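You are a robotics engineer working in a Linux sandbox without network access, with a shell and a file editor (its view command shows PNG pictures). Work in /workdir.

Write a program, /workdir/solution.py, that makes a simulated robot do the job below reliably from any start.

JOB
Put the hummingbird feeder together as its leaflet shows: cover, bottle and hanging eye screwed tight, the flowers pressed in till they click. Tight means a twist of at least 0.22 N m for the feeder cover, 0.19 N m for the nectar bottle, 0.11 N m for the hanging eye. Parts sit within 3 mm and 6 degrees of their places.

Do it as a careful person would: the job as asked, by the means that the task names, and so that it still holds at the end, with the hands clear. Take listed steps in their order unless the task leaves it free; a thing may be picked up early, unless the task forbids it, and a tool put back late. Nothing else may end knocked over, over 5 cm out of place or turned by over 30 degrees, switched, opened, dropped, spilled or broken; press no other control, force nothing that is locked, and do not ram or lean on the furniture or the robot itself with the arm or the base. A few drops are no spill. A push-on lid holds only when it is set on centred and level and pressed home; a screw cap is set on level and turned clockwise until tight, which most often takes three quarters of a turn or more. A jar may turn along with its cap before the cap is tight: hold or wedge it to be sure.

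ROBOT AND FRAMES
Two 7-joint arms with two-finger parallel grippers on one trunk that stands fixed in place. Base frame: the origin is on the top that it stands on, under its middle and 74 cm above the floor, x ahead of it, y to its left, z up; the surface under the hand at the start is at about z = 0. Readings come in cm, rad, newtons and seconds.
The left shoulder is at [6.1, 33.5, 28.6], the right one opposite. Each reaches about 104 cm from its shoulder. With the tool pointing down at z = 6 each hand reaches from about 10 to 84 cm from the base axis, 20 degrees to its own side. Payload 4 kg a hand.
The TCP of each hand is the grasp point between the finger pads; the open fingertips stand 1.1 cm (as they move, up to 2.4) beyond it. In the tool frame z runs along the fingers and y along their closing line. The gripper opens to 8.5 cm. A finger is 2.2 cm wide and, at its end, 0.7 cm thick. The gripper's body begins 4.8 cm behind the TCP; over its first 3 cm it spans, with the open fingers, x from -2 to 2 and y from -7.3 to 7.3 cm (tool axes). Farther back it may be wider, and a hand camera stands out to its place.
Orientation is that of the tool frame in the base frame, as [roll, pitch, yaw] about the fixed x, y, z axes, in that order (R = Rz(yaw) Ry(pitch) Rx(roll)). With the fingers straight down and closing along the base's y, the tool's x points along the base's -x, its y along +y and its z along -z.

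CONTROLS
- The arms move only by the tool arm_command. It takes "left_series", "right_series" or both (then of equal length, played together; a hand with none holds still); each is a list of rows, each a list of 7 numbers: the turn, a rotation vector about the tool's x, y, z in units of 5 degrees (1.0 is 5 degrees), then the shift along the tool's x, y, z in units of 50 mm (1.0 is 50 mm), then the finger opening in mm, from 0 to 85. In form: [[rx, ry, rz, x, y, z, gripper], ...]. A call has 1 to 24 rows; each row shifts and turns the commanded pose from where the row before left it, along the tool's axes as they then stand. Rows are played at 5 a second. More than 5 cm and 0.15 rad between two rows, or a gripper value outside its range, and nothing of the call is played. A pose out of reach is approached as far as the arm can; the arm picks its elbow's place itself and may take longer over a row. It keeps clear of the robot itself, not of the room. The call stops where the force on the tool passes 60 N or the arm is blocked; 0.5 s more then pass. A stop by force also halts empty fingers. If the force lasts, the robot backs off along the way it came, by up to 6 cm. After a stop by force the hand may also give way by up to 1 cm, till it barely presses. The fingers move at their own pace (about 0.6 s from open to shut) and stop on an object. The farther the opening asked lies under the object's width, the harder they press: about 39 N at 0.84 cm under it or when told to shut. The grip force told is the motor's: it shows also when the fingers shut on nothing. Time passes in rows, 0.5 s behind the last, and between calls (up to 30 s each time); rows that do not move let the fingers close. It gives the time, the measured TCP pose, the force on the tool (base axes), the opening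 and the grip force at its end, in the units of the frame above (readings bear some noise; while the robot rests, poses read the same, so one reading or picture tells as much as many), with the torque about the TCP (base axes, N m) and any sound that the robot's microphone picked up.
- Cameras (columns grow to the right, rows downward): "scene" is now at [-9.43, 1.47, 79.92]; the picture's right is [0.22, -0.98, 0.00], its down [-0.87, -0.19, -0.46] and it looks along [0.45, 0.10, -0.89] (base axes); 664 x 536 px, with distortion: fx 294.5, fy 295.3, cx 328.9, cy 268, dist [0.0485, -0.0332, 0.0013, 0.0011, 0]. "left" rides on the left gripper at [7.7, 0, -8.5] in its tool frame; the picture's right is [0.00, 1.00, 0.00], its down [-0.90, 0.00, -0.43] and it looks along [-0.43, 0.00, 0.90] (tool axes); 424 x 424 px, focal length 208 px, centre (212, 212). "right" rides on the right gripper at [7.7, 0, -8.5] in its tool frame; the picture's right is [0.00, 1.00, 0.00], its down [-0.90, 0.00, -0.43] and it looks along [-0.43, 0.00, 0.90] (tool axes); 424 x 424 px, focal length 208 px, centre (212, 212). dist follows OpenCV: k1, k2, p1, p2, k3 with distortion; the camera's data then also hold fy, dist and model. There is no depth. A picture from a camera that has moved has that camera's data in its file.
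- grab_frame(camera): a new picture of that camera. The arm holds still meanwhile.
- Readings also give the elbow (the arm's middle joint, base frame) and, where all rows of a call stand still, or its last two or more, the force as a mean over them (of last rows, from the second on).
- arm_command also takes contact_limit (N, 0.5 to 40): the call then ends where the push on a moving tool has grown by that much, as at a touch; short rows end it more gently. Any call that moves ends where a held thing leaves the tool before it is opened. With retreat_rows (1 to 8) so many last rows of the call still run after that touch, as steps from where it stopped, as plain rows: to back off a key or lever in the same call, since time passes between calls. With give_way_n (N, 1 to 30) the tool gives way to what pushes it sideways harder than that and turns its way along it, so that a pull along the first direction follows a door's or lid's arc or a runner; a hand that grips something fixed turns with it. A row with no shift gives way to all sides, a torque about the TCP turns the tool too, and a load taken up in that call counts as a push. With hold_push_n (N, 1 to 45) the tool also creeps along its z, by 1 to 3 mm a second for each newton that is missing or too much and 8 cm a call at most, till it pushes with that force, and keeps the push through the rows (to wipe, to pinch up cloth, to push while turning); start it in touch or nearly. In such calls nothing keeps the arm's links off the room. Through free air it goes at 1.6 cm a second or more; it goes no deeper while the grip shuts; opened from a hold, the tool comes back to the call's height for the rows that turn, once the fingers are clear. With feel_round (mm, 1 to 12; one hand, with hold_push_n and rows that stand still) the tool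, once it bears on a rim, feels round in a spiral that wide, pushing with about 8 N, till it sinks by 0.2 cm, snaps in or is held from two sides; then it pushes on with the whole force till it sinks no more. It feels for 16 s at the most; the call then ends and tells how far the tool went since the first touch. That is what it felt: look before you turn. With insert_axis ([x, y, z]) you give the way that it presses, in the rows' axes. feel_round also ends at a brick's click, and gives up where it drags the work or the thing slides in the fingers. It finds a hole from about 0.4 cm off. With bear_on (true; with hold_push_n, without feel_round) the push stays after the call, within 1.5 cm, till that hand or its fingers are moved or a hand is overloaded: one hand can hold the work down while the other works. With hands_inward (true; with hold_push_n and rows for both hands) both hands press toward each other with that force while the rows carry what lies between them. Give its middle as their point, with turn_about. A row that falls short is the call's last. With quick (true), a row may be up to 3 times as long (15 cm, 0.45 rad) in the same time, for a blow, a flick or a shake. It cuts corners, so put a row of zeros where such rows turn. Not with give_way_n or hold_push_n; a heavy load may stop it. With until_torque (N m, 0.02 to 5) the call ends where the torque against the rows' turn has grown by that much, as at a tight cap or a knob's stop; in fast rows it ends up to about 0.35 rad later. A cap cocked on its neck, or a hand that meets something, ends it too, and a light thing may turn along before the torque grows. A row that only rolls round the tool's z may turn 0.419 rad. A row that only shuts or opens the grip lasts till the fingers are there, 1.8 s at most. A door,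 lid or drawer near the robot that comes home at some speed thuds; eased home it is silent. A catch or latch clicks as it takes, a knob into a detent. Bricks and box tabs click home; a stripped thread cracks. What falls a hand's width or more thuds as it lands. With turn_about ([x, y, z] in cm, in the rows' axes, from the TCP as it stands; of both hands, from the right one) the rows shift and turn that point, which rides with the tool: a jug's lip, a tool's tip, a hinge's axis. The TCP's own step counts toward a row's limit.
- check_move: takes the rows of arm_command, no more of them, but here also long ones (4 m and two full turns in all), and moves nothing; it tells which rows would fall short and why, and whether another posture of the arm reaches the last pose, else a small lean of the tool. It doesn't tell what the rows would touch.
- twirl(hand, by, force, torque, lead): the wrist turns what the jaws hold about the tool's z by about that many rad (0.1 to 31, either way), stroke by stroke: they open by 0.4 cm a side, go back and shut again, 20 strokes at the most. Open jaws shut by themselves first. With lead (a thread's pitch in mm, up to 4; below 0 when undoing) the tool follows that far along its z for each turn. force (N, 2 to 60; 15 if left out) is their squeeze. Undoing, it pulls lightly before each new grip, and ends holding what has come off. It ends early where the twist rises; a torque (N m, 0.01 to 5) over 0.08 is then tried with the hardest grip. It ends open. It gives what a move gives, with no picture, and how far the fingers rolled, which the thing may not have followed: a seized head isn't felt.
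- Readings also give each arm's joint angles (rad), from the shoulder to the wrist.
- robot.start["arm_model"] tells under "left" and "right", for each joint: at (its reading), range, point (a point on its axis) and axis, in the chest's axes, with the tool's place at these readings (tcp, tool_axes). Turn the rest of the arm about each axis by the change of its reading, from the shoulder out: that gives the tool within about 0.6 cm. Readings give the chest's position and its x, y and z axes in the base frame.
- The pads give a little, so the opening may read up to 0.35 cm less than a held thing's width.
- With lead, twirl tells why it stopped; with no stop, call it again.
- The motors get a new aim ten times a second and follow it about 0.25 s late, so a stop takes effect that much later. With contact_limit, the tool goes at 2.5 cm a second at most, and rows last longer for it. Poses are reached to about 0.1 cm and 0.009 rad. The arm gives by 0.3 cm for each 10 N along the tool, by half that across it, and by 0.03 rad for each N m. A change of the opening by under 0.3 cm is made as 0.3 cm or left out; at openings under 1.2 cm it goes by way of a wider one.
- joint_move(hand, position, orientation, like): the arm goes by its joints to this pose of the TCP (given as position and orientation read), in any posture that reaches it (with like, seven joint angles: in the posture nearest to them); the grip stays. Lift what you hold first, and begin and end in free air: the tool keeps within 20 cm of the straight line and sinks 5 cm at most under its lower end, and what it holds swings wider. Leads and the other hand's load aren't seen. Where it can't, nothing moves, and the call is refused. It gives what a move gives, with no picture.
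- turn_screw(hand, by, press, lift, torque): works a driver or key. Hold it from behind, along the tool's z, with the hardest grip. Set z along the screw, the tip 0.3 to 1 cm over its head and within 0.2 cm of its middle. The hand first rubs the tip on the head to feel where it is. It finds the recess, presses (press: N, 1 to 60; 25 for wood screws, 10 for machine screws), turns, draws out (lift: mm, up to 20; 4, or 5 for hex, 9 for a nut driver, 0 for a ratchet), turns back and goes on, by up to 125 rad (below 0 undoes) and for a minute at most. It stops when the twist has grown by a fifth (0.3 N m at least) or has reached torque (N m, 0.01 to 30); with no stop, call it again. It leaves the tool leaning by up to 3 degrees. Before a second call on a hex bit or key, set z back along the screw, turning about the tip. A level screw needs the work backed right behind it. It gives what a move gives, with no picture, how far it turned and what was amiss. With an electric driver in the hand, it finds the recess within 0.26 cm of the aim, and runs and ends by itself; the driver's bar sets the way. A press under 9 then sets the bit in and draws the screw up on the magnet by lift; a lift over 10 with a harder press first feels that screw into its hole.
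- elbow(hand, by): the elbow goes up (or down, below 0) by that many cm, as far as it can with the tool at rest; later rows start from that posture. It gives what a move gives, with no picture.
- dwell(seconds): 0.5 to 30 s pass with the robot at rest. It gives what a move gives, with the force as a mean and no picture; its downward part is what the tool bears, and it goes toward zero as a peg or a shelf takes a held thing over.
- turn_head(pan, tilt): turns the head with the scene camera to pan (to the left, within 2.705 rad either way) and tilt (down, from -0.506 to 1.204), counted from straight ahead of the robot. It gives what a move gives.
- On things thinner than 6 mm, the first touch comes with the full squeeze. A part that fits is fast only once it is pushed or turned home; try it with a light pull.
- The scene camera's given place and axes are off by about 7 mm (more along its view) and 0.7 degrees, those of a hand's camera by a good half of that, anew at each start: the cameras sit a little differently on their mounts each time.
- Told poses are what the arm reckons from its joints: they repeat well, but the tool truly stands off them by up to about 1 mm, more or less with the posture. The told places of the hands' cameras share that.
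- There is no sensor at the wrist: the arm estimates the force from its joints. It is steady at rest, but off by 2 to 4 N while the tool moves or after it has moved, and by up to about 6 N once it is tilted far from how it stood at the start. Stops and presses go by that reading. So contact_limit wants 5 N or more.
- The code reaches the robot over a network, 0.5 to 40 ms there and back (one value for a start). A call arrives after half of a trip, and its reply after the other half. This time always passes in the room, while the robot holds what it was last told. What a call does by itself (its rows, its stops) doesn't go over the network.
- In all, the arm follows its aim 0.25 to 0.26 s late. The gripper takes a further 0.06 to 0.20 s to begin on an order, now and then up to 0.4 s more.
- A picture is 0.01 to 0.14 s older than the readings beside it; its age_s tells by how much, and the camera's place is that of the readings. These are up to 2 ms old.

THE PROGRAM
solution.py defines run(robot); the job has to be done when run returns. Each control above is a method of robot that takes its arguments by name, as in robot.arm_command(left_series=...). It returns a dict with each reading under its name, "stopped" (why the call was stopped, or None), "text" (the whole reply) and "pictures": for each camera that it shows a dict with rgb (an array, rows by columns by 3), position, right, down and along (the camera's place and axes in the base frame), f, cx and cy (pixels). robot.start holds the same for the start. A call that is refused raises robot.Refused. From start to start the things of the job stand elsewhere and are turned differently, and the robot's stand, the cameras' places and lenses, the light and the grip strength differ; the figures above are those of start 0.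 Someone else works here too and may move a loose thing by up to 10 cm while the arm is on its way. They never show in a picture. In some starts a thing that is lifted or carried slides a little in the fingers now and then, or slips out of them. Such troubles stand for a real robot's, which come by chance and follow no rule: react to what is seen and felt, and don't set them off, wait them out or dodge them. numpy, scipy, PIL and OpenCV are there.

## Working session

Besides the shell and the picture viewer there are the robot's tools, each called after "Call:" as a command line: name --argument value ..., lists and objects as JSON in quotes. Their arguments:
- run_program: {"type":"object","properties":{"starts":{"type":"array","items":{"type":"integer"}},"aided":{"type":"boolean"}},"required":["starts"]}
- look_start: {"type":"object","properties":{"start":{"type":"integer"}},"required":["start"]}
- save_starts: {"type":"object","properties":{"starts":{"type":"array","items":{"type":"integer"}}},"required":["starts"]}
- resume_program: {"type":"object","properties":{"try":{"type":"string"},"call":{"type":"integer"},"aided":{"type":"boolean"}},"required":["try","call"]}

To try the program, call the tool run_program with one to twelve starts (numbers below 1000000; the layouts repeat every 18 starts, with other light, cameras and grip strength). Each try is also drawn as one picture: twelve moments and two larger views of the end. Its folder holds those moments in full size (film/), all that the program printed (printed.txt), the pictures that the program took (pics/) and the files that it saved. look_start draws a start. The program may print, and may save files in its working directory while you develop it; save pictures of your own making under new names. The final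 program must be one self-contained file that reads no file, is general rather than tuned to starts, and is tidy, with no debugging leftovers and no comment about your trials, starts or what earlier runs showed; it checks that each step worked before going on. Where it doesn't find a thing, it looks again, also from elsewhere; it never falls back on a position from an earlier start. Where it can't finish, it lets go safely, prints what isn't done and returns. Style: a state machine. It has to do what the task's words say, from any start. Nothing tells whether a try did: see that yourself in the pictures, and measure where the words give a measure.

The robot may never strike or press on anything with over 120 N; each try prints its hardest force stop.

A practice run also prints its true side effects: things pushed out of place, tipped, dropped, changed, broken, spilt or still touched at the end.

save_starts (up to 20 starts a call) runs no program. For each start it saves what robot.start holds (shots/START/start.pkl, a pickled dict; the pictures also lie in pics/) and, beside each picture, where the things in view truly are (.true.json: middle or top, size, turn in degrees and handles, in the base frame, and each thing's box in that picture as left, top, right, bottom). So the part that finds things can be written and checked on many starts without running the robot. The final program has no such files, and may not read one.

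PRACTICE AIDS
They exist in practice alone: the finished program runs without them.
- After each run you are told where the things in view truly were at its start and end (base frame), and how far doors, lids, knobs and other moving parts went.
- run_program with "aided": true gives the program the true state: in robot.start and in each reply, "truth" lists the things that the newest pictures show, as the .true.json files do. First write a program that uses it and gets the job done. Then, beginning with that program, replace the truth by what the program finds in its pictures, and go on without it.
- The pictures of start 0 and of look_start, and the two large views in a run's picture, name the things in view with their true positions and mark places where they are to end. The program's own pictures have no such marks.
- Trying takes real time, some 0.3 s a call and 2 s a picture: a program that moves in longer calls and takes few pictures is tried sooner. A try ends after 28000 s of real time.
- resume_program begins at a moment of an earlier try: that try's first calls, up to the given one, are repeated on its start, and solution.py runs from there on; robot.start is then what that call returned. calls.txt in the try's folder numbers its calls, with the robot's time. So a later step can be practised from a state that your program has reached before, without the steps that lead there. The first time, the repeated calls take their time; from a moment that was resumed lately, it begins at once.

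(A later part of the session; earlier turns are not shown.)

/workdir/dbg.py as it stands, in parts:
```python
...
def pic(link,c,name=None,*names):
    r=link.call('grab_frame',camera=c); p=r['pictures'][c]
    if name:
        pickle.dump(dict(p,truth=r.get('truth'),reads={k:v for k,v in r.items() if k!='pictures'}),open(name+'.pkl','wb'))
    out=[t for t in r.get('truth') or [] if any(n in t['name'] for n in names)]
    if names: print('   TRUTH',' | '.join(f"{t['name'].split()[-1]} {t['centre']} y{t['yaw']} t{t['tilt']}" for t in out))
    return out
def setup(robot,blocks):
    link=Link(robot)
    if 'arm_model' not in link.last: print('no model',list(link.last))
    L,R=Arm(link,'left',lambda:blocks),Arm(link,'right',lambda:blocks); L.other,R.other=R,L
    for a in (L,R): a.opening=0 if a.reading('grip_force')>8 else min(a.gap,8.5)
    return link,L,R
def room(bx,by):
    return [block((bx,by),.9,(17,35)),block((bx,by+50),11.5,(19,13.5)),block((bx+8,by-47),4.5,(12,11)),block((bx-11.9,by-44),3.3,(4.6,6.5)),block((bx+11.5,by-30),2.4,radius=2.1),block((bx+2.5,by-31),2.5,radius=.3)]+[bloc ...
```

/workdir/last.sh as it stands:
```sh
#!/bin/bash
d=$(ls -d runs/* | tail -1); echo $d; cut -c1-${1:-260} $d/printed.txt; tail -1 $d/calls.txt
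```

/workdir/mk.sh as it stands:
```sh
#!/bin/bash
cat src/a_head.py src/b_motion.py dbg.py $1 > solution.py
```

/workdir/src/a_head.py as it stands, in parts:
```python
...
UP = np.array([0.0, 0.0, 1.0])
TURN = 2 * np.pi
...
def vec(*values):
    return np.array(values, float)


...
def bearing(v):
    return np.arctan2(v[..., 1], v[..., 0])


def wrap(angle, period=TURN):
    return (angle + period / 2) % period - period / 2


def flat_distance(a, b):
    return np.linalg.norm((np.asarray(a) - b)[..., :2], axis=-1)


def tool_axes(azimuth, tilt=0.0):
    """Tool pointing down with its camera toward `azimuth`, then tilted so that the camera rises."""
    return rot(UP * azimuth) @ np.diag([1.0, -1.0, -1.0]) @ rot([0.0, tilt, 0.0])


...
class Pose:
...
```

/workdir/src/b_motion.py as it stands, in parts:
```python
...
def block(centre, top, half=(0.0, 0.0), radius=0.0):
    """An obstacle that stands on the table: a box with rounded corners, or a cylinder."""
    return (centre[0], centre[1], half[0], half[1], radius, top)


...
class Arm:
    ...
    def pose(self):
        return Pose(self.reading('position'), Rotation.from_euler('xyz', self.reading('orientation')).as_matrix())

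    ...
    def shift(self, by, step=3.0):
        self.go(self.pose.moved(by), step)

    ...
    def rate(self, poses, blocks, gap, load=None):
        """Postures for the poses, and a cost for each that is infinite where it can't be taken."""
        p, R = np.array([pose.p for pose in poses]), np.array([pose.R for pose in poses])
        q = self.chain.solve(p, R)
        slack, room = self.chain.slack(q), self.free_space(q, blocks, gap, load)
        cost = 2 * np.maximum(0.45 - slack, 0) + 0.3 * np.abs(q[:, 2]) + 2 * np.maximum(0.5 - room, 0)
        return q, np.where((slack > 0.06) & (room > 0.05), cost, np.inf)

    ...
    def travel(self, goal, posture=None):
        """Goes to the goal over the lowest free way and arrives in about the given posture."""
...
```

```bash
cd /workdir; ./last.sh 200 | head -24
```

```text
runs/021_start4
shut t 508.3 [32.18  7.69 25.48] F [-0.1, 2.9, 0.8] Tz 0.06 gap 2.92 39.7 q [ 0.42  1.28 -2.04  1.42  1.32  2.05  3.06] 
roll t 512.7 [32.21  7.69 25.27] F [-0.9, 2.7, -2.3] Tz 0.04 gap 0.63 39.4 q [ 1.13  0.45  0.21  1.45 -0.1   1.24  1.  ] 
   TRUTH bottle [32.1, 7.9, 13.1] y-179.0 t0 | eye [32.2, 7.8, 22.9] y109.0 t0
shut t 520.1 [32.13  7.73 25.43] F [0.6, 1.9, 0.0] Tz 0.09 gap 0.63 38.4 q [ 0.43  1.28 -2.03  1.42  1.32  2.05  3.07] 
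roll t 523.7 [32.24  7.88 25.43] F [-1.9, 4.5, 3.0] Tz 0.05 gap 0.63 39.3 q [ 1.13  0.45  0.21  1.45 -0.1   1.24  0.98] 
   TRUTH bottle [32.3, 7.8, 13.1] y179.0 t1 | eye [32.3, 7.7, 22.9] y-71.0 t1
shut t 531.1 [32.18  7.74 25.42] F [0.1, 1.6, 1.8] Tz 0.11 gap 0.63 38.9 q [ 0.43  1.28 -2.03  1.42  1.33  2.05  3.06] 
roll t 534.7 [32.23  7.95 25.4 ] F [-1.5, 4.1, 2.2] Tz 0.01 gap 0.63 39.4 q [ 1.13  0.46  0.21  1.44 -0.1   1.24  0.99] 
   TRUTH bottle [32.3, 7.9, 13.1] y179.0 t1 | eye [32.3, 7.8, 22.8] y109.0 t1
shut t 542.3 [32.13  7.75 25.44] F [1.8, 2.6, 0.5] Tz 0.06 gap 0.63 39.0 q [ 0.43  1.28 -2.03  1.42  1.33  2.05  3.06] 
roll t 545.8 [32.18  7.91 25.39] F [-1.2, 5.3, 2.4] Tz 0.06 gap 0.63 39.0 q [ 1.13  0.45  0.22  1.45 -0.11  1.24  0.99] 
   TRUTH bottle [32.3, 7.9, 13.1] y179.0 t1 | eye [32.2, 7.8, 22.8] y-71.0 t1
shut t 552.4 [32.15  7.79 25.31] F [0.7, 2.9, 0.2] Tz 0.16 gap 0.63 38.5 q [ 0.43  1.28 -2.03  1.42  1.33  2.05  3.06] 
roll t 555.9 [32.14  7.85 25.25] F [0.3, 4.0, 2.4] Tz -0.05 gap 0.63 39.4 q [ 1.14  0.45  0.22  1.46 -0.1   1.23  0.98] 
   TRUTH bottle [32.2, 7.9, 13.1] y179.0 t1 | eye [32.2, 7.8, 22.7] y109.0 t1
shut t 562.6 [32.17  7.76 25.33] F [-0.1, 2.7, 1.1] Tz 0.03 gap 0.63 38.8 q [ 0.43  1.28 -2.04  1.42  1.33  2.05  3.06] 
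roll t 566.3 [32.17  7.86 25.28] F [1.2, 4.1, 0.0] Tz 0.13 gap 0.63 38.8 q [ 1.13  0.45  0.21  1.45 -0.11  1.24  0.99] 
   TRUTH bottle [32.3, 7.8, 13.1] y178.0 t1 | eye [32.2, 7.8, 22.7] y-71.0 t1
shut t 573.0 [32.13  7.73 25.33] F [1.0, 1.7, -0.3] Tz 0.01 gap 0.63 39.4 q [ 0.43  1.28 -2.04  1.42  1.33  2.05  3.06] 
roll t 576.9 [32.09  7.81 25.24] F [-3.2, 2.7, -0.3] Tz 0.29 gap 0.63 39.2 q [ 1.13  0.46  0.21  1.45 -0.1   1.24  1.  ] 
   TRUTH bottle [32.1, 7.8, 13.1] y112.0 t0 | eye [32.1, 7.7, 22.6] y110.0 t0
shut t 583.6 [32.12  7.72 25.3 ] F [0.5, 0.8, 0.6] Tz 0.15 gap 0.63 39.4 q [ 0.43  1.28 -2.03  1.42  1.33  2.05  3.06] 
push4 t 585.1 [32.08  7.75 25.29] F [-1.4, 1.1, 6.3] Tz 0.43 gap 0.67 39.5 q [ 0.41  1.26 -2.    1.42  1.3   2.01  2.84] 
```

```bash
cd /workdir
cat > e.py <<'E'
def run(robot):
    T={}
    def note(tr):
        for t in tr:
            if 'flower' in t['name']:
                if not any('flower' in k and flat_distance(vec(*v['centre']),vec(*t['centre']))<1 for k,v in T.items()): T['flower%d'%len(T)]=t
            else: T[t['name'].split()[-1]]=t
    note(robot.start['truth']); bx,by=T['board']['centre'][:2]
    B=room(bx,by)+[block(T['bottle']['centre'],T['bottle']['foot_top_z'][1],radius=3 if T['bottle']['tilt']<20 else 9),block((bx,by),4.4,(19,35))]
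    link,L,R=setup(robot,B); n=[0]
    def shot(a,name):
        pic(link,a.side,'%02d_%s'%(n[0],name)); n[0]+=1; note(link.last['truth'])
    def park(a):
        s=1 if a is L else -1; a.travel(Pose(vec(23,58*s,32),tool_axes(np.pi+.3*s)))
    def view(a,target,d,tilts,az,name,az_w=1.5):
        ps=[]; pen=[]
        for t in tilts:
            for b in np.arange(16)*TURN/16:
                Rm=tool_axes(b,t); ps.append(Pose(target-Rm@vec(1,0,d),Rm)); pen.append(abs(t)*2+(0 if az is None else az_w*abs(wrap(b-az))))
        q,c=a.rate(ps,B,8.5); c=c+pen+0.3*np.nan_to_num(np.abs(q-a.joints).max(1)); k=c.argmin()
        if not np.isfinite(c[k]): print('no view',name); return
        try: a.travel(ps[k],q[k]); shot(a,name)
        except Setback as e: print(name,e)
        return bearing(ps[k].R[:,0])
    c=lambda k:vec(*T[k]['centre'])
    park(R)
    for a,ys in ((L,(40,18)),(R,(-16,6))):
        for y in ys: a.travel(Pose(vec(39,y,27),tool_axes(np.pi))); shot(a,'survey')
        for az,d in ((np.pi,14),(np.pi+1.5,9),(np.pi-1.5,9)): view(a,c('basin'),d,[0],az,'basin')
        names=['ring']+sorted([k for k in T if 'flower' in k],key=lambda k:-T[k]['tilt']-c(k)[1]*.1+c(k)[2]*5)[:2] if a is L else ['cover','moat','eye','bottle']
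        for k in names:
            tg=c(k); d=9
            if k=='bottle' and T[k]['tilt']<20: tg=tg+UP*4; 
            elif k in('bottle','ring','cover'): d=12
            az=view(a,tg,d,[0,.3,-.3,.6,-.6,.8,-.8],None,k)
            if az is not None:
                if k in ('eye','bottle'): view(a,tg,d-2,[0,.3,-.3],az+1.5,k)
                else:
                    try: a.shift(a.pose.axis*2.5); shot(a,k)
                    except Setback as e: print(k,e)
        if a is L: park(a)
E
./mk.sh e.py
```

```text
(no output)
```

Call:
run_program --starts '[0,1,2,3,5,7,8,10,11,12,15,17]' --aided true

```text
start 0: the program ran to its end; ended at 102 s after 57 calls; force stops 0; side effects: none; picture: runs/022_start0/film.png
truly, at the start (base frame, cm): perch ring middle [42.5, 44.5, 1.4], turned -90.0 degrees; ant moat middle [47.3, -1.5, 2.0], turned 89.0 degrees; feeder cover middle [16.9, -7.0, 2.4], turned 166.0 degrees; feeding flower middle [22.2, 33.2, 2.1], turned -132.0 degrees; feeding flower middle [18.4, 26.5, 1.2], turned 133.0 degrees; feeding flower middle [25.8, 7.5, 2.1], turned -103.0 degrees; feeding flower middle [22.7, 38.8, 2.1], turned 60.0 degrees; nectar bottle middle [47.4, -9.0, 9.3], turned -90.0 degrees; hanging eye middle [33.9, 2.9, 1.6], turned 44.0 degrees; teal board middle [35.9, 21.0, 1.3], turned -90.0 degrees; nectar basin middle [31.4, 23.5, 2.6], turned -90.0 degrees; orange t-shirt middle [41.9, 68.2, 3.8], its own corners (two of the hem, then the upper outer ends) [[40.4, 66.2, 0.5], [41.2, 71.3, 0.6], [38.4, 76.6, 0.5], [47.0, 63.6, 0.5]], the middle of its top edge [41.5, 70.8, 7.4], 18% lying open; hummingbird feeder leaflet middle [63.3, 21.0, 13.3], turned -90.0 degrees; dryer ball middle [24.7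, 64.5, 3.2], turned -90.0 degrees; wash basket middle [36.9, 69.0, 2.8], turned -90.0 degrees; folded teal t-shirt middle [44.0, -26.3, 3.1], turned -89.0 degrees
truly, at the end (base frame, cm): perch ring middle [42.5, 44.5, 1.4], turned -90.0 degrees; ant moat middle [47.3, -1.5, 2.0], turned 89.0 degrees; feeder cover middle [16.9, -7.0, 2.4], turned 166.0 degrees; feeding flower middle [22.2, 33.2, 2.1], turned -132.0 degrees; feeding flower middle [18.4, 26.5, 1.2], turned 133.0 degrees; feeding flower middle [17.0, 44.0, 1.2], turned -130.0 degrees; feeding flower middle [25.8, 7.5, 2.1], turned -103.0 degrees; feeding flower middle [22.7, 38.8, 2.1], turned 60.0 degrees; nectar bottle middle [47.4, -9.0, 9.3], turned -90.0 degrees; hanging eye middle [33.9, 2.9, 1.6], turned 44.0 degrees; folded teal t-shirt middle [44.0, -26.3, 3.1], turned -89.0 degrees; folded blue t-shirt middle [43.8, -26.0, 1.0], turned -91.0 degrees; dryer ball middle [24.7, 64.5, 3.2], turned -90.0 degrees; wooden tray middle [24.0, -23.0, 1.6], turned -90.0 degrees; hummingbird feeder leaflet middle [63.3, 21.0, 13.3], turned -90.0 degrees; orange t-shirt middle [41.9, 68.2, 3.8], its own corners (two of the hem, then the upper outer ends) [[40.4, 66.2, 0.5], [41.2, 71.3, 0.6], [38.4, 76.6, 0.5], [47.0, 63.6, 0.5]], the middle of its top edge [41.5, 70.8, 7.4], 18% lying open

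start 1: the program ran to its end; ended at 100 s after 56 calls; force stops 0; side effects: none; picture: runs/022_start1/film.png
truly, at the start (base frame, cm): perch ring middle [42.5, 44.5, 1.4], turned -90.0 degrees; ant moat middle [35.9, 11.8, 2.0], turned -20.0 degrees; feeder cover middle [23.3, 2.8, 2.6], turned -172.0 degrees; feeding flower middle [27.9, 50.4, 2.1], turned -11.0 degrees; feeding flower middle [23.0, 47.8, 2.1], turned 141.0 degrees; feeding flower middle [16.7, 35.4, 1.2], turned -107.0 degrees; feeding flower middle [22.3, 39.4, 2.1], turned 149.0 degrees; feeding flower middle [25.6, 55.3, 2.1], turned 179.0 degrees; nectar bottle middle [58.4, -5.5, 2.8], turned 35.0 degrees; hanging eye middle [46.7, -1.9, 1.6], turned 162.0 degrees; orange t-shirt middle [41.9, 68.2, 3.8], its own corners (two of the hem, then the upper outer ends) [[40.4, 66.2, 0.5], [41.2, 71.3, 0.6], [38.4, 76.6, 0.5], [47.0, 63.6, 0.5]], the middle of its top edge [41.5, 70.8, 7.4], 18% lying open; nectar basin middle [31.4, 23.5, 2.6], turned -90.0 degrees; teal board middle [35.9, 21.0, 1.3], turned -90.0 degrees; hummingbird feeder leaflet middle [63.3, 21.0, 13.3], turned -90.0 degrees; dryer ball middle [24.7, 64.5, 3.2], turned -90.0 degrees; wash basket middle [36.9, 69.0, 2.8], turned -90.0 degrees
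truly, at the end (base frame, cm): perch ring middle [42.5, 44.5, 1.4], turned -90.0 degrees; ant moat middle [35.9, 11.8, 2.0], turned -20.0 degrees; feeder cover middle [23.3, 2.8, 2.6], turned -172.0 degrees; feeding flower middle [27.9, 50.4, 2.1], turned -11.0 degrees; feeding flower middle [23.0, 47.8, 2.1], turned 141.0 degrees; feeding flower middle [16.7, 35.4, 1.2], turned -107.0 degrees; feeding flower middle [22.3, 39.4, 2.1], turned 149.0 degrees; feeding flower middle [25.6, 55.3, 2.1], turned 179.0 degrees; nectar bottle middle [58.4, -5.5, 2.8], turned 35.0 degrees; hanging eye middle [46.7, -1.9, 1.6], turned 162.0 degrees; folded teal t-shirt middle [44.0, -26.3, 3.1], turned -89.0 degrees; folded blue t-shirt middle [43.8, -26.0, 1.0], turned -91.0 degrees; hummingbird feeder leaflet middle [63.3, 21.0, 13.3], turned -90.0 degrees; dryer ball middle [24.7, 64.5, 3.2], turned -90.0 degrees; juice glass middle [90.0, 8.0, 20.5], turned 180.0 degrees; orange t-shirt middle [41.9, 68.2, 3.8], its own corners (two of the hem, then the upper outer ends) [[40.4, 66.2, 0.5], [41.2, 71.3, 0.6], [38.4, 76.6, 0.5], [47.0, 63.6, 0.5]], the middle of its top edge [41.5, 70.8, 7.4], 18% lying open

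start 2: the program ran to its end; ended at 106 s after 56 calls; force stops 0; side effects: none; picture: runs/022_start2/film.png
truly, at the start (base frame, cm): perch ring middle [42.5, 44.5, 1.4], turned -90.0 degrees; ant moat middle [34.3, 8.8, 2.0], turned 91.0 degrees; feeder cover middle [21.2, -4.0, 2.6], turned 80.0 degrees; feeding flower middle [24.0, 43.8, 2.1], turned -4.0 degrees; feeding flower middle [29.9, 51.7, 2.1], turned -177.0 degrees; feeding flower middle [17.4, 14.0, 1.2], turned -44.0 degrees; feeding flower middle [18.2, 46.7, 1.2], turned 121.0 degrees; feeding flower middle [22.1, 21.7, 2.1], turned 177.0 degrees; nectar bottle middle [50.5, -1.6, 3.7], turned 73.0 degrees; hanging eye middle [40.6, -11.3, 1.6], turned -164.0 degrees; orange t-shirt middle [41.9, 68.2, 3.8], its own corners (two of the hem, then the upper outer ends) [[40.4, 66.2, 0.5], [41.2, 71.3, 0.6], [38.4, 76.6, 0.5], [47.0, 63.6, 0.5]], the middle of its top edge [41.5, 70.8, 7.4], 18% lying open; teal board middle [35.9, 21.0, 1.3], turned -90.0 degrees; dryer ball middle [24.7, 64.5, 3.2], turned -90.0 degrees; nectar basin middle [31.4, 23.5, 2.6], turned -90.0 degrees; wash basket middle [36.9, 69.0, 2.8], turned -90.0 degrees; hummingbird feeder leaflet middle [63.3, 21.0, 13.3], turned -90.0 degrees
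truly, at the end (base frame, cm): perch ring middle [42.5, 44.5, 1.4], turned -90.0 degrees; ant moat middle [34.3, 8.8, 2.0], turned 91.0 degrees; feeder cover middle [21.2, -4.0, 2.6], turned 80.0 degrees; feeding flower middle [24.0, 43.8, 2.1], turned -4.0 degrees; feeding flower middle [29.9, 51.7, 2.1], turned -177.0 degrees; feeding flower middle [17.4, 14.0, 1.2], turned -44.0 degrees; feeding flower middle [18.2, 46.7, 1.2], turned 121.0 degrees; feeding flower middle [22.1, 21.7, 2.1], turned 177.0 degrees; nectar bottle middle [50.5, -1.6, 3.7], turned 73.0 degrees; hanging eye middle [40.6, -11.3, 1.6], turned -164.0 degrees; hummingbird feeder leaflet middle [63.3, 21.0, 13.3], turned -90.0 degrees; folded teal t-shirt middle [44.0, -26.3, 3.1], turned -89.0 degrees; folded blue t-shirt middle [43.8, -26.0, 1.0], turned -91.0 degrees; teal board middle [35.9, 21.0, 1.3], turned -90.0 degrees; nectar basin middle [31.4, 23.5, 2.6], turned -90.0 degrees; orange t-shirt middle [41.9, 68.2, 3.8], its own corners (two of the hem, then the upper outer ends) [[40.4, 66.2, 0.5], [41.2, 71.3, 0.6], [38.4, 76.6, 0.5], [47.0, 63.6, 0.5]], the middle of its top edge [41.5, 70.8, 7.4], 18% lying open

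start 3: the program ran to its end; ended at 112 s after 58 calls; force stops 0; side effects: none; picture: runs/022_start3/film.png
truly, at the start (base frame, cm): perch ring middle [37.5, 29.5, 1.4], turned -90.0 degrees; ant moat middle [33.9, -17.2, 2.0], turned -90.0 degrees; feeder cover middle [15.9, -15.4, 2.6], turned 106.0 degrees; feeding flower middle [17.4, 39.6, 2.1], turned -176.0 degrees; feeding flower middle [18.3, 18.8, 2.1], turned -110.0 degrees; feeding flower middle [12.1, 23.2, 1.2], turned -98.0 degrees; feeding flower middle [12.3, 10.8, 1.2], turned 173.0 degrees; feeding flower middle [23.7, -4.7, 2.1], turned -96.0 degrees; nectar bottle middle [41.5, -19.3, 3.8], turned -6.0 degrees; hanging eye middle [33.7, -22.6, 1.6], turned 3.0 degrees; hummingbird feeder leaflet middle [58.3, 6.0, 13.3], turned -90.0 degrees; teal board middle [30.9, 6.0, 1.3], turned -90.0 degrees; nectar basin middle [26.4, 8.5, 2.6], turned -90.0 degrees; orange t-shirt middle [36.9, 53.2, 3.8], its own corners (two of the hem, then the upper outer ends) [[35.4, 51.2, 0.5], [36.2, 56.3, 0.6], [33.4, 61.6, 0.5], [42.0, 48.6, 0.5]], the middle of its top edge [36.5, 55.8, 7.4], 18% lying open; dryer ball middle [19.7, 49.5, 3.2], turned -90.0 degrees; wash basket middle [31.9, 54.0, 2.8], turned -90.0 degrees
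truly, at the end (base frame, cm): perch ring middle [37.5, 29.5, 1.4], turned -90.0 degrees; ant moat middle [33.9, -17.2, 2.0], turned -90.0 degrees; feeder cover middle [15.9, -15.4, 2.6], turned 106.0 degrees; feeding flower middle [17.4, 39.6, 2.1], turned -176.0 degrees; feeding flower middle [18.3, 18.8, 2.1], turned -110.0 degrees; feeding flower middle [12.1, 23.2, 1.2], turned -98.0 degrees; feeding flower middle [12.3, 10.8, 1.2], turned 173.0 degrees; feeding flower middle [23.7, -4.7, 2.1], turned -96.0 degrees; nectar bottle middle [41.5, -19.3, 3.8], turned -6.0 degrees; hanging eye middle [33.7, -22.6, 1.6], turned 3.0 degrees; folded teal t-shirt middle [39.0, -41.3, 3.1], turned -89.0 degrees; folded blue t-shirt middle [38.8, -41.0, 1.0], turned -91.0 degrees; hummingbird feeder leaflet middle [58.3, 6.0, 13.3], turned -90.0 degrees; teal board middle [30.9, 6.0, 1.3], turned -90.0 degrees; dryer ball middle [19.7, 49.5, 3.2], turned -90.0 degrees; orange t-shirt middle [36.9, 53.2, 3.8], its own corners (two of the hem, then the upper outer ends) [[35.4, 51.2, 0.5], [36.2, 56.3, 0.6], [33.4, 61.6, 0.5], [42.0, 48.6, 0.5]], the middle of its top edge [36.5, 55.8, 7.4], 18% lying open

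start 5: the program ran to its end; ended at 113 s after 61 calls; force stops 0; side effects: none; picture: runs/022_start5/film.png
truly, at the start (base frame, cm): perch ring middle [37.5, 29.5, 1.4], turned -90.0 degrees; ant moat middle [33.9, -17.2, 2.0], turned -90.0 degrees; feeder cover middle [22.0, -14.0, 2.6], turned 84.0 degrees; feeding flower middle [16.2, 33.9, 2.1], turned -35.0 degrees; feeding flower middle [15.3, 22.6, 2.1], turned -85.0 degrees; feeding flower middle [17.1, 12.3, 2.1], turned -30.0 degrees; feeding flower middle [26.2, -2.2, 2.1], turned -100.0 degrees; feeding flower middle [13.4, 28.9, 1.2], turned -24.0 degrees; nectar bottle middle [42.4, -24.0, 9.3], turned -90.0 degrees; hanging eye middle [48.7, -18.7, 1.1], turned -108.0 degrees; hummingbird feeder leaflet middle [58.3, 6.0, 13.3], turned -90.0 degrees; folded teal t-shirt middle [39.0, -41.3, 3.1], turned -89.0 degrees; teal board middle [30.9, 6.0, 1.3], turned -90.0 degrees; folded blue t-shirt middle [38.8, -41.0, 1.0], turned -91.0 degrees; orange t-shirt middle [36.9, 53.2, 3.8], its own corners (two of the hem, then the upper outer ends) [[35.4, 51.2, 0.5], [36.2, 56.3, 0.6], [33.4, 61.6, 0.5], [42.0, 48.6, 0.5]], the middle of its top edge [36.5, 55.8, 7.4], 18% lying open; nectar basin middle [26.4, 8.5, 2.6], turned -90.0 degrees
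truly, at the end (base frame, cm): perch ring middle [37.5, 29.5, 1.4], turned -90.0 degrees; ant moat middle [33.9, -17.2, 2.0], turned -90.0 degrees; feeder cover middle [22.0, -14.0, 2.6], turned 84.0 degrees; feeding flower middle [16.2, 33.9, 2.1], turned -35.0 degrees; feeding flower middle [15.3, 22.6, 2.1], turned -85.0 degrees; feeding flower middle [17.1, 12.3, 2.1], turned -30.0 degrees; feeding flower middle [26.2, -2.2, 2.1], turned -100.0 degrees; feeding flower middle [13.4, 28.9, 1.2], turned -24.0 degrees; nectar bottle middle [42.4, -24.0, 9.3], turned -90.0 degrees; hanging eye middle [48.7, -18.7, 1.1], turned -108.0 degrees; folded teal t-shirt middle [39.0, -41.3, 3.1], turned -89.0 degrees; folded blue t-shirt middle [38.8, -41.0, 1.0], turned -91.0 degrees; dryer ball middle [19.7, 49.5, 3.2], turned -90.0 degrees; orange t-shirt middle [36.9, 53.2, 3.8], its own corners (two of the hem, then the upper outer ends) [[35.4, 51.2, 0.5], [36.2, 56.3, 0.6], [33.4, 61.6, 0.5], [42.0, 48.6, 0.5]], the middle of its top edge [36.5, 55.8, 7.4], 18% lying open; wash basket middle [31.9, 54.0, 2.8], turned -90.0 degrees; wooden tray middle [19.0, -38.0, 1.6], turned -90.0 degrees
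no view eye

start 7: the program ran to its end; ended at 110 s after 58 calls; force stops 0; side effects: none; picture: runs/022_start7/film.png
truly, at the start (base frame, cm): perch ring middle [37.5, 29.5, 1.4], turned -90.0 degrees; ant moat middle [33.4, -18.8, 2.0], turned 89.0 degrees; feeder cover middle [19.8, -11.8, 2.6], turned -86.0 degrees; feeding flower middle [22.8, 25.3, 2.1], turned -46.0 degrees; feeding flower middle [19.1, 30.2, 2.1], turned -128.0 degrees; feeding flower middle [12.4, 12.5, 1.2], turned -172.0 degrees; feeding flower middle [17.7, 18.0, 2.1], turned -123.0 degrees; feeding flower middle [17.7, 35.9, 2.1], turned 89.0 degrees; nectar bottle middle [49.0, -22.3, 3.5], turned -67.0 degrees; hanging eye middle [40.0, -19.7, 1.6], turned 139.0 degrees; orange t-shirt middle [36.9, 53.2, 3.8], its own corners (two of the hem, then the upper outer ends) [[35.4, 51.2, 0.5], [36.2, 56.3, 0.6], [33.4, 61.6, 0.5], [42.0, 48.6, 0.5]], the middle of its top edge [36.5, 55.8, 7.4], 18% lying open; wash basket middle [31.9, 54.0, 2.8], turned -90.0 degrees; hummingbird feeder leaflet middle [58.3, 6.0, 13.3], turned -90.0 degrees; teal board middle [30.9, 6.0, 1.3], turned -90.0 degrees; nectar basin middle [26.4, 8.5, 2.6], turned -90.0 degrees; dryer ball middle [19.7, 49.5, 3.2], turned -90.0 degrees
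truly, at the end (base frame, cm): perch ring middle [37.5, 29.5, 1.4], turned -90.0 degrees; ant moat middle [33.4, -18.8, 2.0], turned 89.0 degrees; feeder cover middle [19.8, -11.8, 2.6], turned -86.0 degrees; feeding flower middle [22.8, 25.3, 2.1], turned -46.0 degrees; feeding flower middle [19.1, 30.2, 2.1], turned -128.0 degrees; feeding flower middle [12.4, 12.5, 1.2], turned -172.0 degrees; feeding flower middle [17.7, 18.0, 2.1], turned -123.0 degrees; feeding flower middle [17.7, 35.9, 2.1], turned 89.0 degrees; nectar bottle middle [49.0, -22.3, 3.5], turned -67.0 degrees; hanging eye middle [40.0, -19.7, 1.6], turned 139.0 degrees; folded teal t-shirt middle [39.0, -41.3, 3.1], turned -89.0 degrees; folded blue t-shirt middle [38.8, -41.0, 1.0], turned -91.0 degrees; dryer ball middle [19.7, 49.5, 3.2], turned -90.0 degrees; hummingbird feeder leaflet middle [58.3, 6.0, 13.3], turned -90.0 degrees; orange t-shirt middle [36.9, 53.2, 3.8], its own corners (two of the hem, then the upper outer ends) [[35.4, 51.2, 0.5], [36.2, 56.3, 0.6], [33.4, 61.6, 0.5], [42.0, 48.6, 0.5]], the middle of its top edge [36.5, 55.8, 7.4], 18% lying open; wash basket middle [31.9, 54.0, 2.8], turned -90.0 degrees

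start 8: the program ran to its end; ended at 102 s after 56 calls; force stops 0; side effects: none; picture: runs/022_start8/film.png
truly, at the start (base frame, cm): perch ring middle [42.5, 44.5, 1.4], turned -90.0 degrees; ant moat middle [34.2, 5.4, 2.0], turned 156.0 degrees; feeder cover middle [22.5, 1.5, 2.6], turned 87.0 degrees; feeding flower middle [21.6, 33.7, 2.1], turned -148.0 degrees; feeding flower middle [26.7, 48.4, 2.1], turned 32.0 degrees; feeding flower middle [17.8, 46.8, 1.2], turned -69.0 degrees; feeding flower middle [24.6, 54.0, 2.1], turned 62.0 degrees; feeding flower middle [17.1, 25.2, 1.2], turned -103.0 degrees; nectar bottle middle [47.4, -9.0, 9.3], turned -90.0 degrees; hanging eye middle [46.8, -1.0, 1.6], turned 71.0 degrees; teal board middle [35.9, 21.0, 1.3], turned -90.0 degrees; dryer ball middle [24.7, 64.5, 3.2], turned -90.0 degrees; nectar basin middle [31.4, 23.5, 2.6], turned -90.0 degrees; wash basket middle [36.9, 69.0, 2.8], turned -90.0 degrees; hummingbird feeder leaflet middle [63.3, 21.0, 13.3], turned -90.0 degrees; orange t-shirt middle [41.9, 68.2, 3.8], its own corners (two of the hem, then the upper outer ends) [[40.4, 66.2, 0.5], [41.2, 71.3, 0.6], [38.4, 76.6, 0.5], [47.0, 63.6, 0.5]], the middle of its top edge [41.5, 70.8, 7.4], 18% lying open
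truly, at the end (base frame, cm): perch ring middle [42.5, 44.5, 1.4], turned -90.0 degrees; ant moat middle [34.2, 5.4, 2.0], turned 156.0 degrees; feeder cover middle [22.5, 1.5, 2.6], turned 87.0 degrees; feeding flower middle [21.6, 33.7, 2.1], turned -148.0 degrees; feeding flower middle [26.7, 48.4, 2.1], turned 32.0 degrees; feeding flower middle [17.8, 46.8, 1.2], turned -69.0 degrees; feeding flower middle [24.6, 54.0, 2.1], turned 62.0 degrees; feeding flower middle [17.1, 25.2, 1.2], turned -103.0 degrees; nectar bottle middle [47.4, -9.0, 9.3], turned -90.0 degrees; hanging eye middle [46.8, -1.0, 1.6], turned 71.0 degrees; folded teal t-shirt middle [44.0, -26.3, 3.1], turned -89.0 degrees; folded blue t-shirt middle [43.8, -26.0, 1.0], turned -91.0 degrees; wooden tray middle [24.0, -23.0, 1.6], turned -90.0 degrees; orange t-shirt middle [41.9, 68.2, 3.8], its own corners (two of the hem, then the upper outer ends) [[40.4, 66.2, 0.5], [41.2, 71.3, 0.6], [38.4, 76.6, 0.5], [47.0, 63.6, 0.5]], the middle of its top edge [41.5, 70.8, 7.4], 18% lying open; wash basket middle [36.9, 69.0, 2.8], turned -90.0 degrees; hummingbird feeder leaflet middle [63.3, 21.0, 13.3], turned -90.0 degrees
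eye no free way for the right arm

start 10: the program ran to its end; ended at 106 s after 58 calls; force stops 0; side effects: none; picture: runs/022_start10/film.png
truly, at the start (base frame, cm): perch ring middle [42.5, 47.1, 1.4], turned 179.0 degrees; ant moat middle [33.5, 6.6, 2.0], turned 116.0 degrees; feeder cover middle [19.2, -7.0, 2.6], turned -156.0 degrees; feeding flower middle [24.7, 47.5, 2.1], turned 1.0 degrees; feeding flower middle [21.7, 32.4, 2.1], turned -83.0 degrees; feeding flower middle [21.6, 37.2, 2.1], turned 150.0 degrees; feeding flower middle [21.0, 51.7, 2.1], turned -36.0 degrees; feeding flower middle [20.5, 21.8, 2.1], turned 168.0 degrees; nectar bottle middle [52.6, -7.6, 3.8], turned 85.0 degrees; hanging eye middle [45.7, -6.0, 1.6], turned -91.0 degrees; teal board middle [35.9, 21.0, 1.3], turned -90.0 degrees; nectar basin middle [31.4, 23.5, 2.6], turned -90.0 degrees; hummingbird feeder leaflet middle [63.3, 21.0, 13.3], turned -90.0 degrees; folded teal t-shirt middle [44.0, -26.3, 3.1], turned -89.0 degrees; wooden tray middle [24.0, -23.0, 1.6], turned -90.0 degrees; folded blue t-shirt middle [43.8, -26.0, 1.0], turned -91.0 degrees
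truly, at the end (base frame, cm): perch ring middle [42.5, 47.1, 1.4], turned 179.0 degrees; ant moat middle [33.5, 6.6, 2.0], turned 116.0 degrees; feeder cover middle [19.2, -7.0, 2.6], turned -156.0 degrees; feeding flower middle [24.7, 47.5, 2.1], turned 1.0 degrees; feeding flower middle [21.7, 32.4, 2.1], turned -83.0 degrees; feeding flower middle [21.6, 37.2, 2.1], turned 150.0 degrees; feeding flower middle [21.0, 51.7, 2.1], turned -36.0 degrees; feeding flower middle [20.5, 21.8, 2.1], turned 168.0 degrees; nectar bottle middle [52.6, -7.6, 3.8], turned 85.0 degrees; hanging eye middle [45.7, -6.0, 1.6], turned -91.0 degrees; folded teal t-shirt middle [44.0, -26.3, 3.1], turned -89.0 degrees; folded blue t-shirt middle [43.8, -26.0, 1.0], turned -91.0 degrees; dryer ball middle [24.7, 64.5, 3.2], turned -90.0 degrees; hummingbird feeder leaflet middle [63.3, 21.0, 13.3], turned -90.0 degrees; teal board middle [35.9, 21.0, 1.3], turned -90.0 degrees; orange t-shirt middle [41.9, 68.2, 3.8], its own corners (two of the hem, then the upper outer ends) [[40.4, 66.2, 0.5], [41.2, 71.4, 0.6], [38.3, 76.6, 0.5], [47.0, 63.6, 0.5]], the middle of its top edge [41.5, 70.8, 7.4], 18% lying open

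start 11: the program ran to its end; ended at 109 s after 59 calls; force stops 0; side effects: none; picture: runs/022_start11/film.png
truly, at the start (base frame, cm): perch ring middle [37.5, 29.5, 1.4], turned -90.0 degrees; ant moat middle [33.9, -17.2, 2.0], turned -90.0 degrees; feeder cover middle [22.5, -16.6, 2.6], turned -82.0 degrees; feeding flower middle [14.4, 9.1, 2.1], turned 167.0 degrees; feeding flower middle [15.7, 32.5, 2.1], turned 131.0 degrees; feeding flower middle [15.5, -4.9, 2.1], turned -60.0 degrees; feeding flower middle [12.2, 25.8, 1.2], turned -89.0 degrees; feeding flower middle [18.9, 39.3, 2.1], turned 133.0 degrees; nectar bottle middle [46.3, -18.8, 3.7], turned 74.0 degrees; hanging eye middle [48.8, -26.3, 0.9], turned -9.0 degrees; orange t-shirt middle [36.9, 53.2, 3.8], its own corners (two of the hem, then the upper outer ends) [[35.4, 51.2, 0.5], [36.2, 56.3, 0.6], [33.4, 61.6, 0.5], [42.0, 48.6, 0.5]], the middle of its top edge [36.5, 55.8, 7.4], 18% lying open; wash basket middle [31.9, 54.0, 2.8], turned -90.0 degrees; dryer ball middle [19.7, 49.5, 3.2], turned -90.0 degrees; hummingbird feeder leaflet middle [58.3, 6.0, 13.3], turned -90.0 degrees; teal board middle [30.9, 6.0, 1.3], turned -90.0 degrees; nectar basin middle [26.4, 8.5, 2.6], turned -90.0 degrees
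truly, at the end (base frame, cm): perch ring middle [37.5, 29.5, 1.4], turned -90.0 degrees; ant moat middle [33.9, -17.2, 2.0], turned -90.0 degrees; feeder cover middle [22.5, -16.6, 2.6], turned -82.0 degrees; feeding flower middle [14.4, 9.1, 2.1], turned 167.0 degrees; feeding flower middle [15.7, 32.5, 2.1], turned 131.0 degrees; feeding flower middle [15.5, -4.9, 2.1], turned -60.0 degrees; feeding flower middle [12.2, 25.8, 1.2], turned -89.0 degrees; feeding flower middle [18.9, 39.3, 2.1], turned 133.0 degrees; nectar bottle middle [46.3, -18.8, 3.7], turned 74.0 degrees; hanging eye middle [48.8, -26.3, 0.9], turned -9.0 degrees; folded teal t-shirt middle [39.0, -41.3, 3.1], turned -89.0 degrees; folded blue t-shirt middle [38.8, -41.0, 1.0], turned -91.0 degrees; hummingbird feeder leaflet middle [58.3, 6.0, 13.3], turned -90.0 degrees; dryer ball middle [19.7, 49.5, 3.2], turned -90.0 degrees; orange t-shirt middle [36.9, 53.2, 3.8], its own corners (two of the hem, then the upper outer ends) [[35.4, 51.2, 0.5], [36.2, 56.3, 0.6], [33.4, 61.6, 0.5], [42.0, 48.6, 0.5]], the middle of its top edge [36.5, 55.8, 7.4], 18% lying open; wash basket middle [31.9, 54.0, 2.8], turned -90.0 degrees

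start 12: the program crashed; ended at 54 s after 28 calls; force stops 0; side effects: none; picture: runs/022_start12/film.png
truly, at the start (base frame, cm): perch ring middle [37.5, 29.5, 1.4], turned -90.0 degrees; ant moat middle [31.2, -20.7, 2.0], turned -6.0 degrees; feeder cover middle [17.5, -8.5, 2.6], turned 55.0 degrees; feeding flower middle [14.2, 37.1, 2.1], turned -141.0 degrees; feeding flower middle [16.8, 32.5, 2.1], turned 149.0 degrees; feeding flower middle [12.1, 24.6, 1.2], turned -54.0 degrees; feeding flower middle [18.1, 26.1, 2.1], turned -46.0 degrees; feeding flower middle [14.5, 17.3, 2.1], turned 160.0 degrees; nectar bottle middle [42.4, -24.0, 9.3], turned -90.0 degrees; hanging eye middle [42.4, -17.5, 1.6], turned -119.0 degrees; orange t-shirt middle [36.9, 53.2, 3.8], its own corners (two of the hem, then the upper outer ends) [[35.4, 51.2, 0.5], [36.2, 56.3, 0.6], [33.4, 61.6, 0.5], [42.0, 48.6, 0.5]], the middle of its top edge [36.5, 55.8, 7.4], 18% lying open; wash basket middle [31.9, 54.0, 2.8], turned -90.0 degrees; teal board middle [30.9, 6.0, 1.3], turned -90.0 degrees; hummingbird feeder leaflet middle [58.6, 8.8, 13.3], turned -91.0 degrees; nectar basin middle [26.4, 8.5, 2.6], turned -90.0 degrees; dryer ball middle [19.7, 49.5, 3.2], turned -90.0 degrees
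truly, at the end (base frame, cm): perch ring middle [37.5, 29.5, 1.4], turned -90.0 degrees; ant moat middle [31.2, -20.7, 2.0], turned -6.0 degrees; feeder cover middle [17.5, -8.5, 2.6], turned 55.0 degrees; feeding flower middle [14.2, 37.1, 2.1], turned -141.0 degrees; feeding flower middle [16.8, 32.5, 2.1], turned 149.0 degrees; feeding flower middle [12.1, 24.6, 1.2], turned -54.0 degrees; feeding flower middle [18.1, 26.1, 2.1], turned -46.0 degrees; feeding flower middle [14.5, 17.3, 2.1], turned 160.0 degrees; nectar bottle middle [42.4, -24.0, 9.3], turned -90.0 degrees; hanging eye middle [42.4, -17.5, 1.6], turned -119.0 degrees; dryer ball middle [19.7, 49.5, 3.2], turned -90.0 degrees; wash basket middle [31.9, 54.0, 2.8], turned -90.0 degrees; orange t-shirt middle [36.9, 53.2, 3.8], its own corners (two of the hem, then the upper outer ends) [[35.4, 51.2, 0.5], [36.2, 56.3, 0.6], [33.4, 61.6, 0.5], [42.0, 48.6, 0.5]], the middle of its top edge [36.5, 55.8, 7.4], 18% lying open; nectar basin middle [26.4, 8.5, 2.6], turned -90.0 degrees; teal board middle [30.9, 6.0, 1.3], turned -90.0 degrees; folded teal t-shirt middle [39.0, -41.3, 3.1], turned -89.0 degrees
Traceback (most recent call last):
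  File "solution.py", line 467, in run
    if a is L: park(a)
               ~~~~^^^
  File "solution.py", line 440, in park
    s=1 if a is L else -1; a.travel(Pose(vec(23,58*s,32),tool_axes(np.pi+.3*s)))
                           ~~~~~~~~^^^^^^^^^^^^^^^^^^^^^^^^^^^^^^^^^^^^^^^^^^^^^
  File "solution.py", line 399, in travel
    raise Setback(f'no free way for the {self.side} arm')
<run_path>.Setback: no free way for the left arm

start 15: the program ran to its end; ended at 94 s after 54 calls; force stops 0; side effects: none; picture: runs/022_start15/film.png
truly, at the start (base frame, cm): perch ring middle [37.5, 39.5, 1.4], turned -90.0 degrees; ant moat middle [29.2, 3.5, 2.0], turned 25.0 degrees; feeder cover middle [16.6, -1.5, 2.6], turned -6.0 degrees; feeding flower middle [16.6, 37.4, 2.1], turned -175.0 degrees; feeding flower middle [13.5, 26.4, 1.2], turned -177.0 degrees; feeding flower middle [22.6, 36.8, 2.1], turned -75.0 degrees; feeding flower middle [18.6, 32.6, 2.1], turned -103.0 degrees; nectar bottle middle [42.4, -14.0, 9.3], turned -90.0 degrees; hanging eye middle [33.4, -15.0, 3.3], turned -90.0 degrees; orange t-shirt middle [36.9, 63.2, 3.8], its own corners (two of the hem, then the upper outer ends) [[35.4, 61.2, 0.5], [36.2, 66.3, 0.6], [33.4, 71.6, 0.5], [42.0, 58.6, 0.5]], the middle of its top edge [36.5, 65.8, 7.4], 18% lying open; teal board middle [30.9, 16.0, 1.3], turned -90.0 degrees; nectar basin middle [26.4, 18.5, 2.6], turned -90.0 degrees; hummingbird feeder leaflet middle [58.8, 16.6, 13.3], turned -91.0 degrees; wash basket middle [31.9, 64.0, 2.8], turned -90.0 degrees; folded teal t-shirt middle [39.0, -31.3, 3.1], turned -89.0 degrees; folded blue t-shirt middle [38.8, -31.0, 1.0], turned -91.0 degrees
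truly, at the end (base frame, cm): perch ring middle [37.5, 39.5, 1.4], turned -90.0 degrees; ant moat middle [29.2, 3.5, 2.0], turned 25.0 degrees; feeder cover middle [16.6, -1.5, 2.6], turned -6.0 degrees; feeding flower middle [18.0, 49.0, 2.1], turned -123.0 degrees; feeding flower middle [16.6, 37.4, 2.1], turned -175.0 degrees; feeding flower middle [13.5, 26.4, 1.2], turned -177.0 degrees; feeding flower middle [22.6, 36.8, 2.1], turned -75.0 degrees; feeding flower middle [18.6, 32.6, 2.1], turned -103.0 degrees; nectar bottle middle [42.4, -14.0, 9.3], turned -90.0 degrees; hanging eye middle [33.4, -15.0, 3.3], turned -90.0 degrees; folded teal t-shirt middle [39.0, -31.3, 3.1], turned -89.0 degrees; folded blue t-shirt middle [38.8, -31.0, 1.0], turned -91.0 degrees; dryer ball middle [19.7, 59.5, 3.2], turned -90.0 degrees; orange t-shirt middle [36.9, 63.2, 3.8], its own corners (two of the hem, then the upper outer ends) [[35.4, 61.2, 0.5], [36.2, 66.3, 0.6], [33.4, 71.6, 0.5], [42.0, 58.6, 0.5]], the middle of its top edge [36.5, 65.8, 7.4], 18% lying open; wash basket middle [31.9, 64.0, 2.8], turned -90.0 degrees; wooden tray middle [19.0, -28.0, 1.6], turned -90.0 degrees
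eye no free way for the right arm

start 17: the program ran to its end; ended at 92 s after 56 calls; force stops 0; side effects: none; picture: runs/022_start17/film.png
truly, at the start (base frame, cm): perch ring middle [37.5, 39.5, 1.4], turned -90.0 degrees; ant moat middle [27.8, 2.1, 2.0], turned -167.0 degrees; feeder cover middle [13.6, -12.4, 2.6], turned -177.0 degrees; feeding flower middle [16.1, 33.9, 2.1], turned 103.0 degrees; feeding flower middle [25.9, 46.7, 2.1], turned -147.0 degrees; feeding flower middle [15.9, 26.3, 2.1], turned -102.0 degrees; nectar bottle middle [49.9, -10.6, 3.3], turned 18.0 degrees; hanging eye middle [33.4, -15.0, 3.3], turned -90.0 degrees; orange t-shirt middle [36.9, 63.2, 3.8], its own corners (two of the hem, then the upper outer ends) [[35.4, 61.2, 0.5], [36.2, 66.3, 0.6], [33.4, 71.6, 0.5], [42.0, 58.6, 0.5]], the middle of its top edge [36.5, 65.8, 7.4], 18% lying open; wash basket middle [31.9, 64.0, 2.8], turned -90.0 degrees; hummingbird feeder leaflet middle [58.3, 16.0, 13.3], turned -90.0 degrees; teal board middle [30.9, 16.0, 1.3], turned -90.0 degrees; nectar basin middle [26.4, 18.5, 2.6], turned -90.0 degrees; folded teal t-shirt middle [39.0, -31.3, 3.1], turned -89.0 degrees; folded blue t-shirt middle [38.8, -31.0, 1.0], turned -91.0 degrees
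truly, at the end (base frame, cm): perch ring middle [37.5, 39.5, 1.4], turned -90.0 degrees; ant moat middle [27.8, 2.1, 2.0], turned -167.0 degrees; feeder cover middle [13.6, -12.4, 2.6], turned -177.0 degrees; feeding flower middle [16.1, 33.9, 2.1], turned 103.0 degrees; feeding flower middle [25.9, 46.7, 2.1], turned -147.0 degrees; feeding flower middle [19.3, 48.1, 2.1], turned -150.0 degrees; feeding flower middle [15.9, 26.3, 2.1], turned -102.0 degrees; feeding flower middle [17.9, 43.3, 2.1], turned 36.0 degrees; nectar bottle middle [49.9, -10.6, 3.3], turned 18.0 degrees; hanging eye middle [33.4, -15.0, 3.3], turned -90.0 degrees; folded teal t-shirt middle [39.0, -31.3, 3.1], turned -89.0 degrees; folded blue t-shirt middle [38.8, -31.0, 1.0], turned -91.0 degrees; hummingbird feeder leaflet middle [58.3, 16.0, 13.3], turned -90.0 degrees; dryer ball middle [19.7, 59.5, 3.2], turned -90.0 degrees; orange t-shirt middle [36.9, 63.2, 3.8], its own corners (two of the hem, then the upper outer ends) [[35.4, 61.2, 0.5], [36.2, 66.3, 0.6], [33.4, 71.6, 0.5], [42.0, 58.6, 0.5]], the middle of its top edge [36.5, 65.8, 7.4], 18% lying open; wash basket middle [31.9, 64.0, 2.8], turned -90.0 degrees
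```

```bash
cd /workdir; ls runs; du -sh runs; df -h . | tail -1
```

```text
002_start4
003_start4
004_start4
005_start4
006_start4
007_start4
008_start4
009_start4
010_start4
011_start4
012_start4
013_start4
014_start4
015_start4
016_start4
017_start4
018_start4
019_start4
020_start4
021_start4
022_start0
022_start1
022_start10
022_start11
022_start12
022_start15
022_start17
022_start2
022_start3
022_start5
022_start7
022_start8
523M	runs
/dev/vda        252G  2.0G   80G   3% /
```

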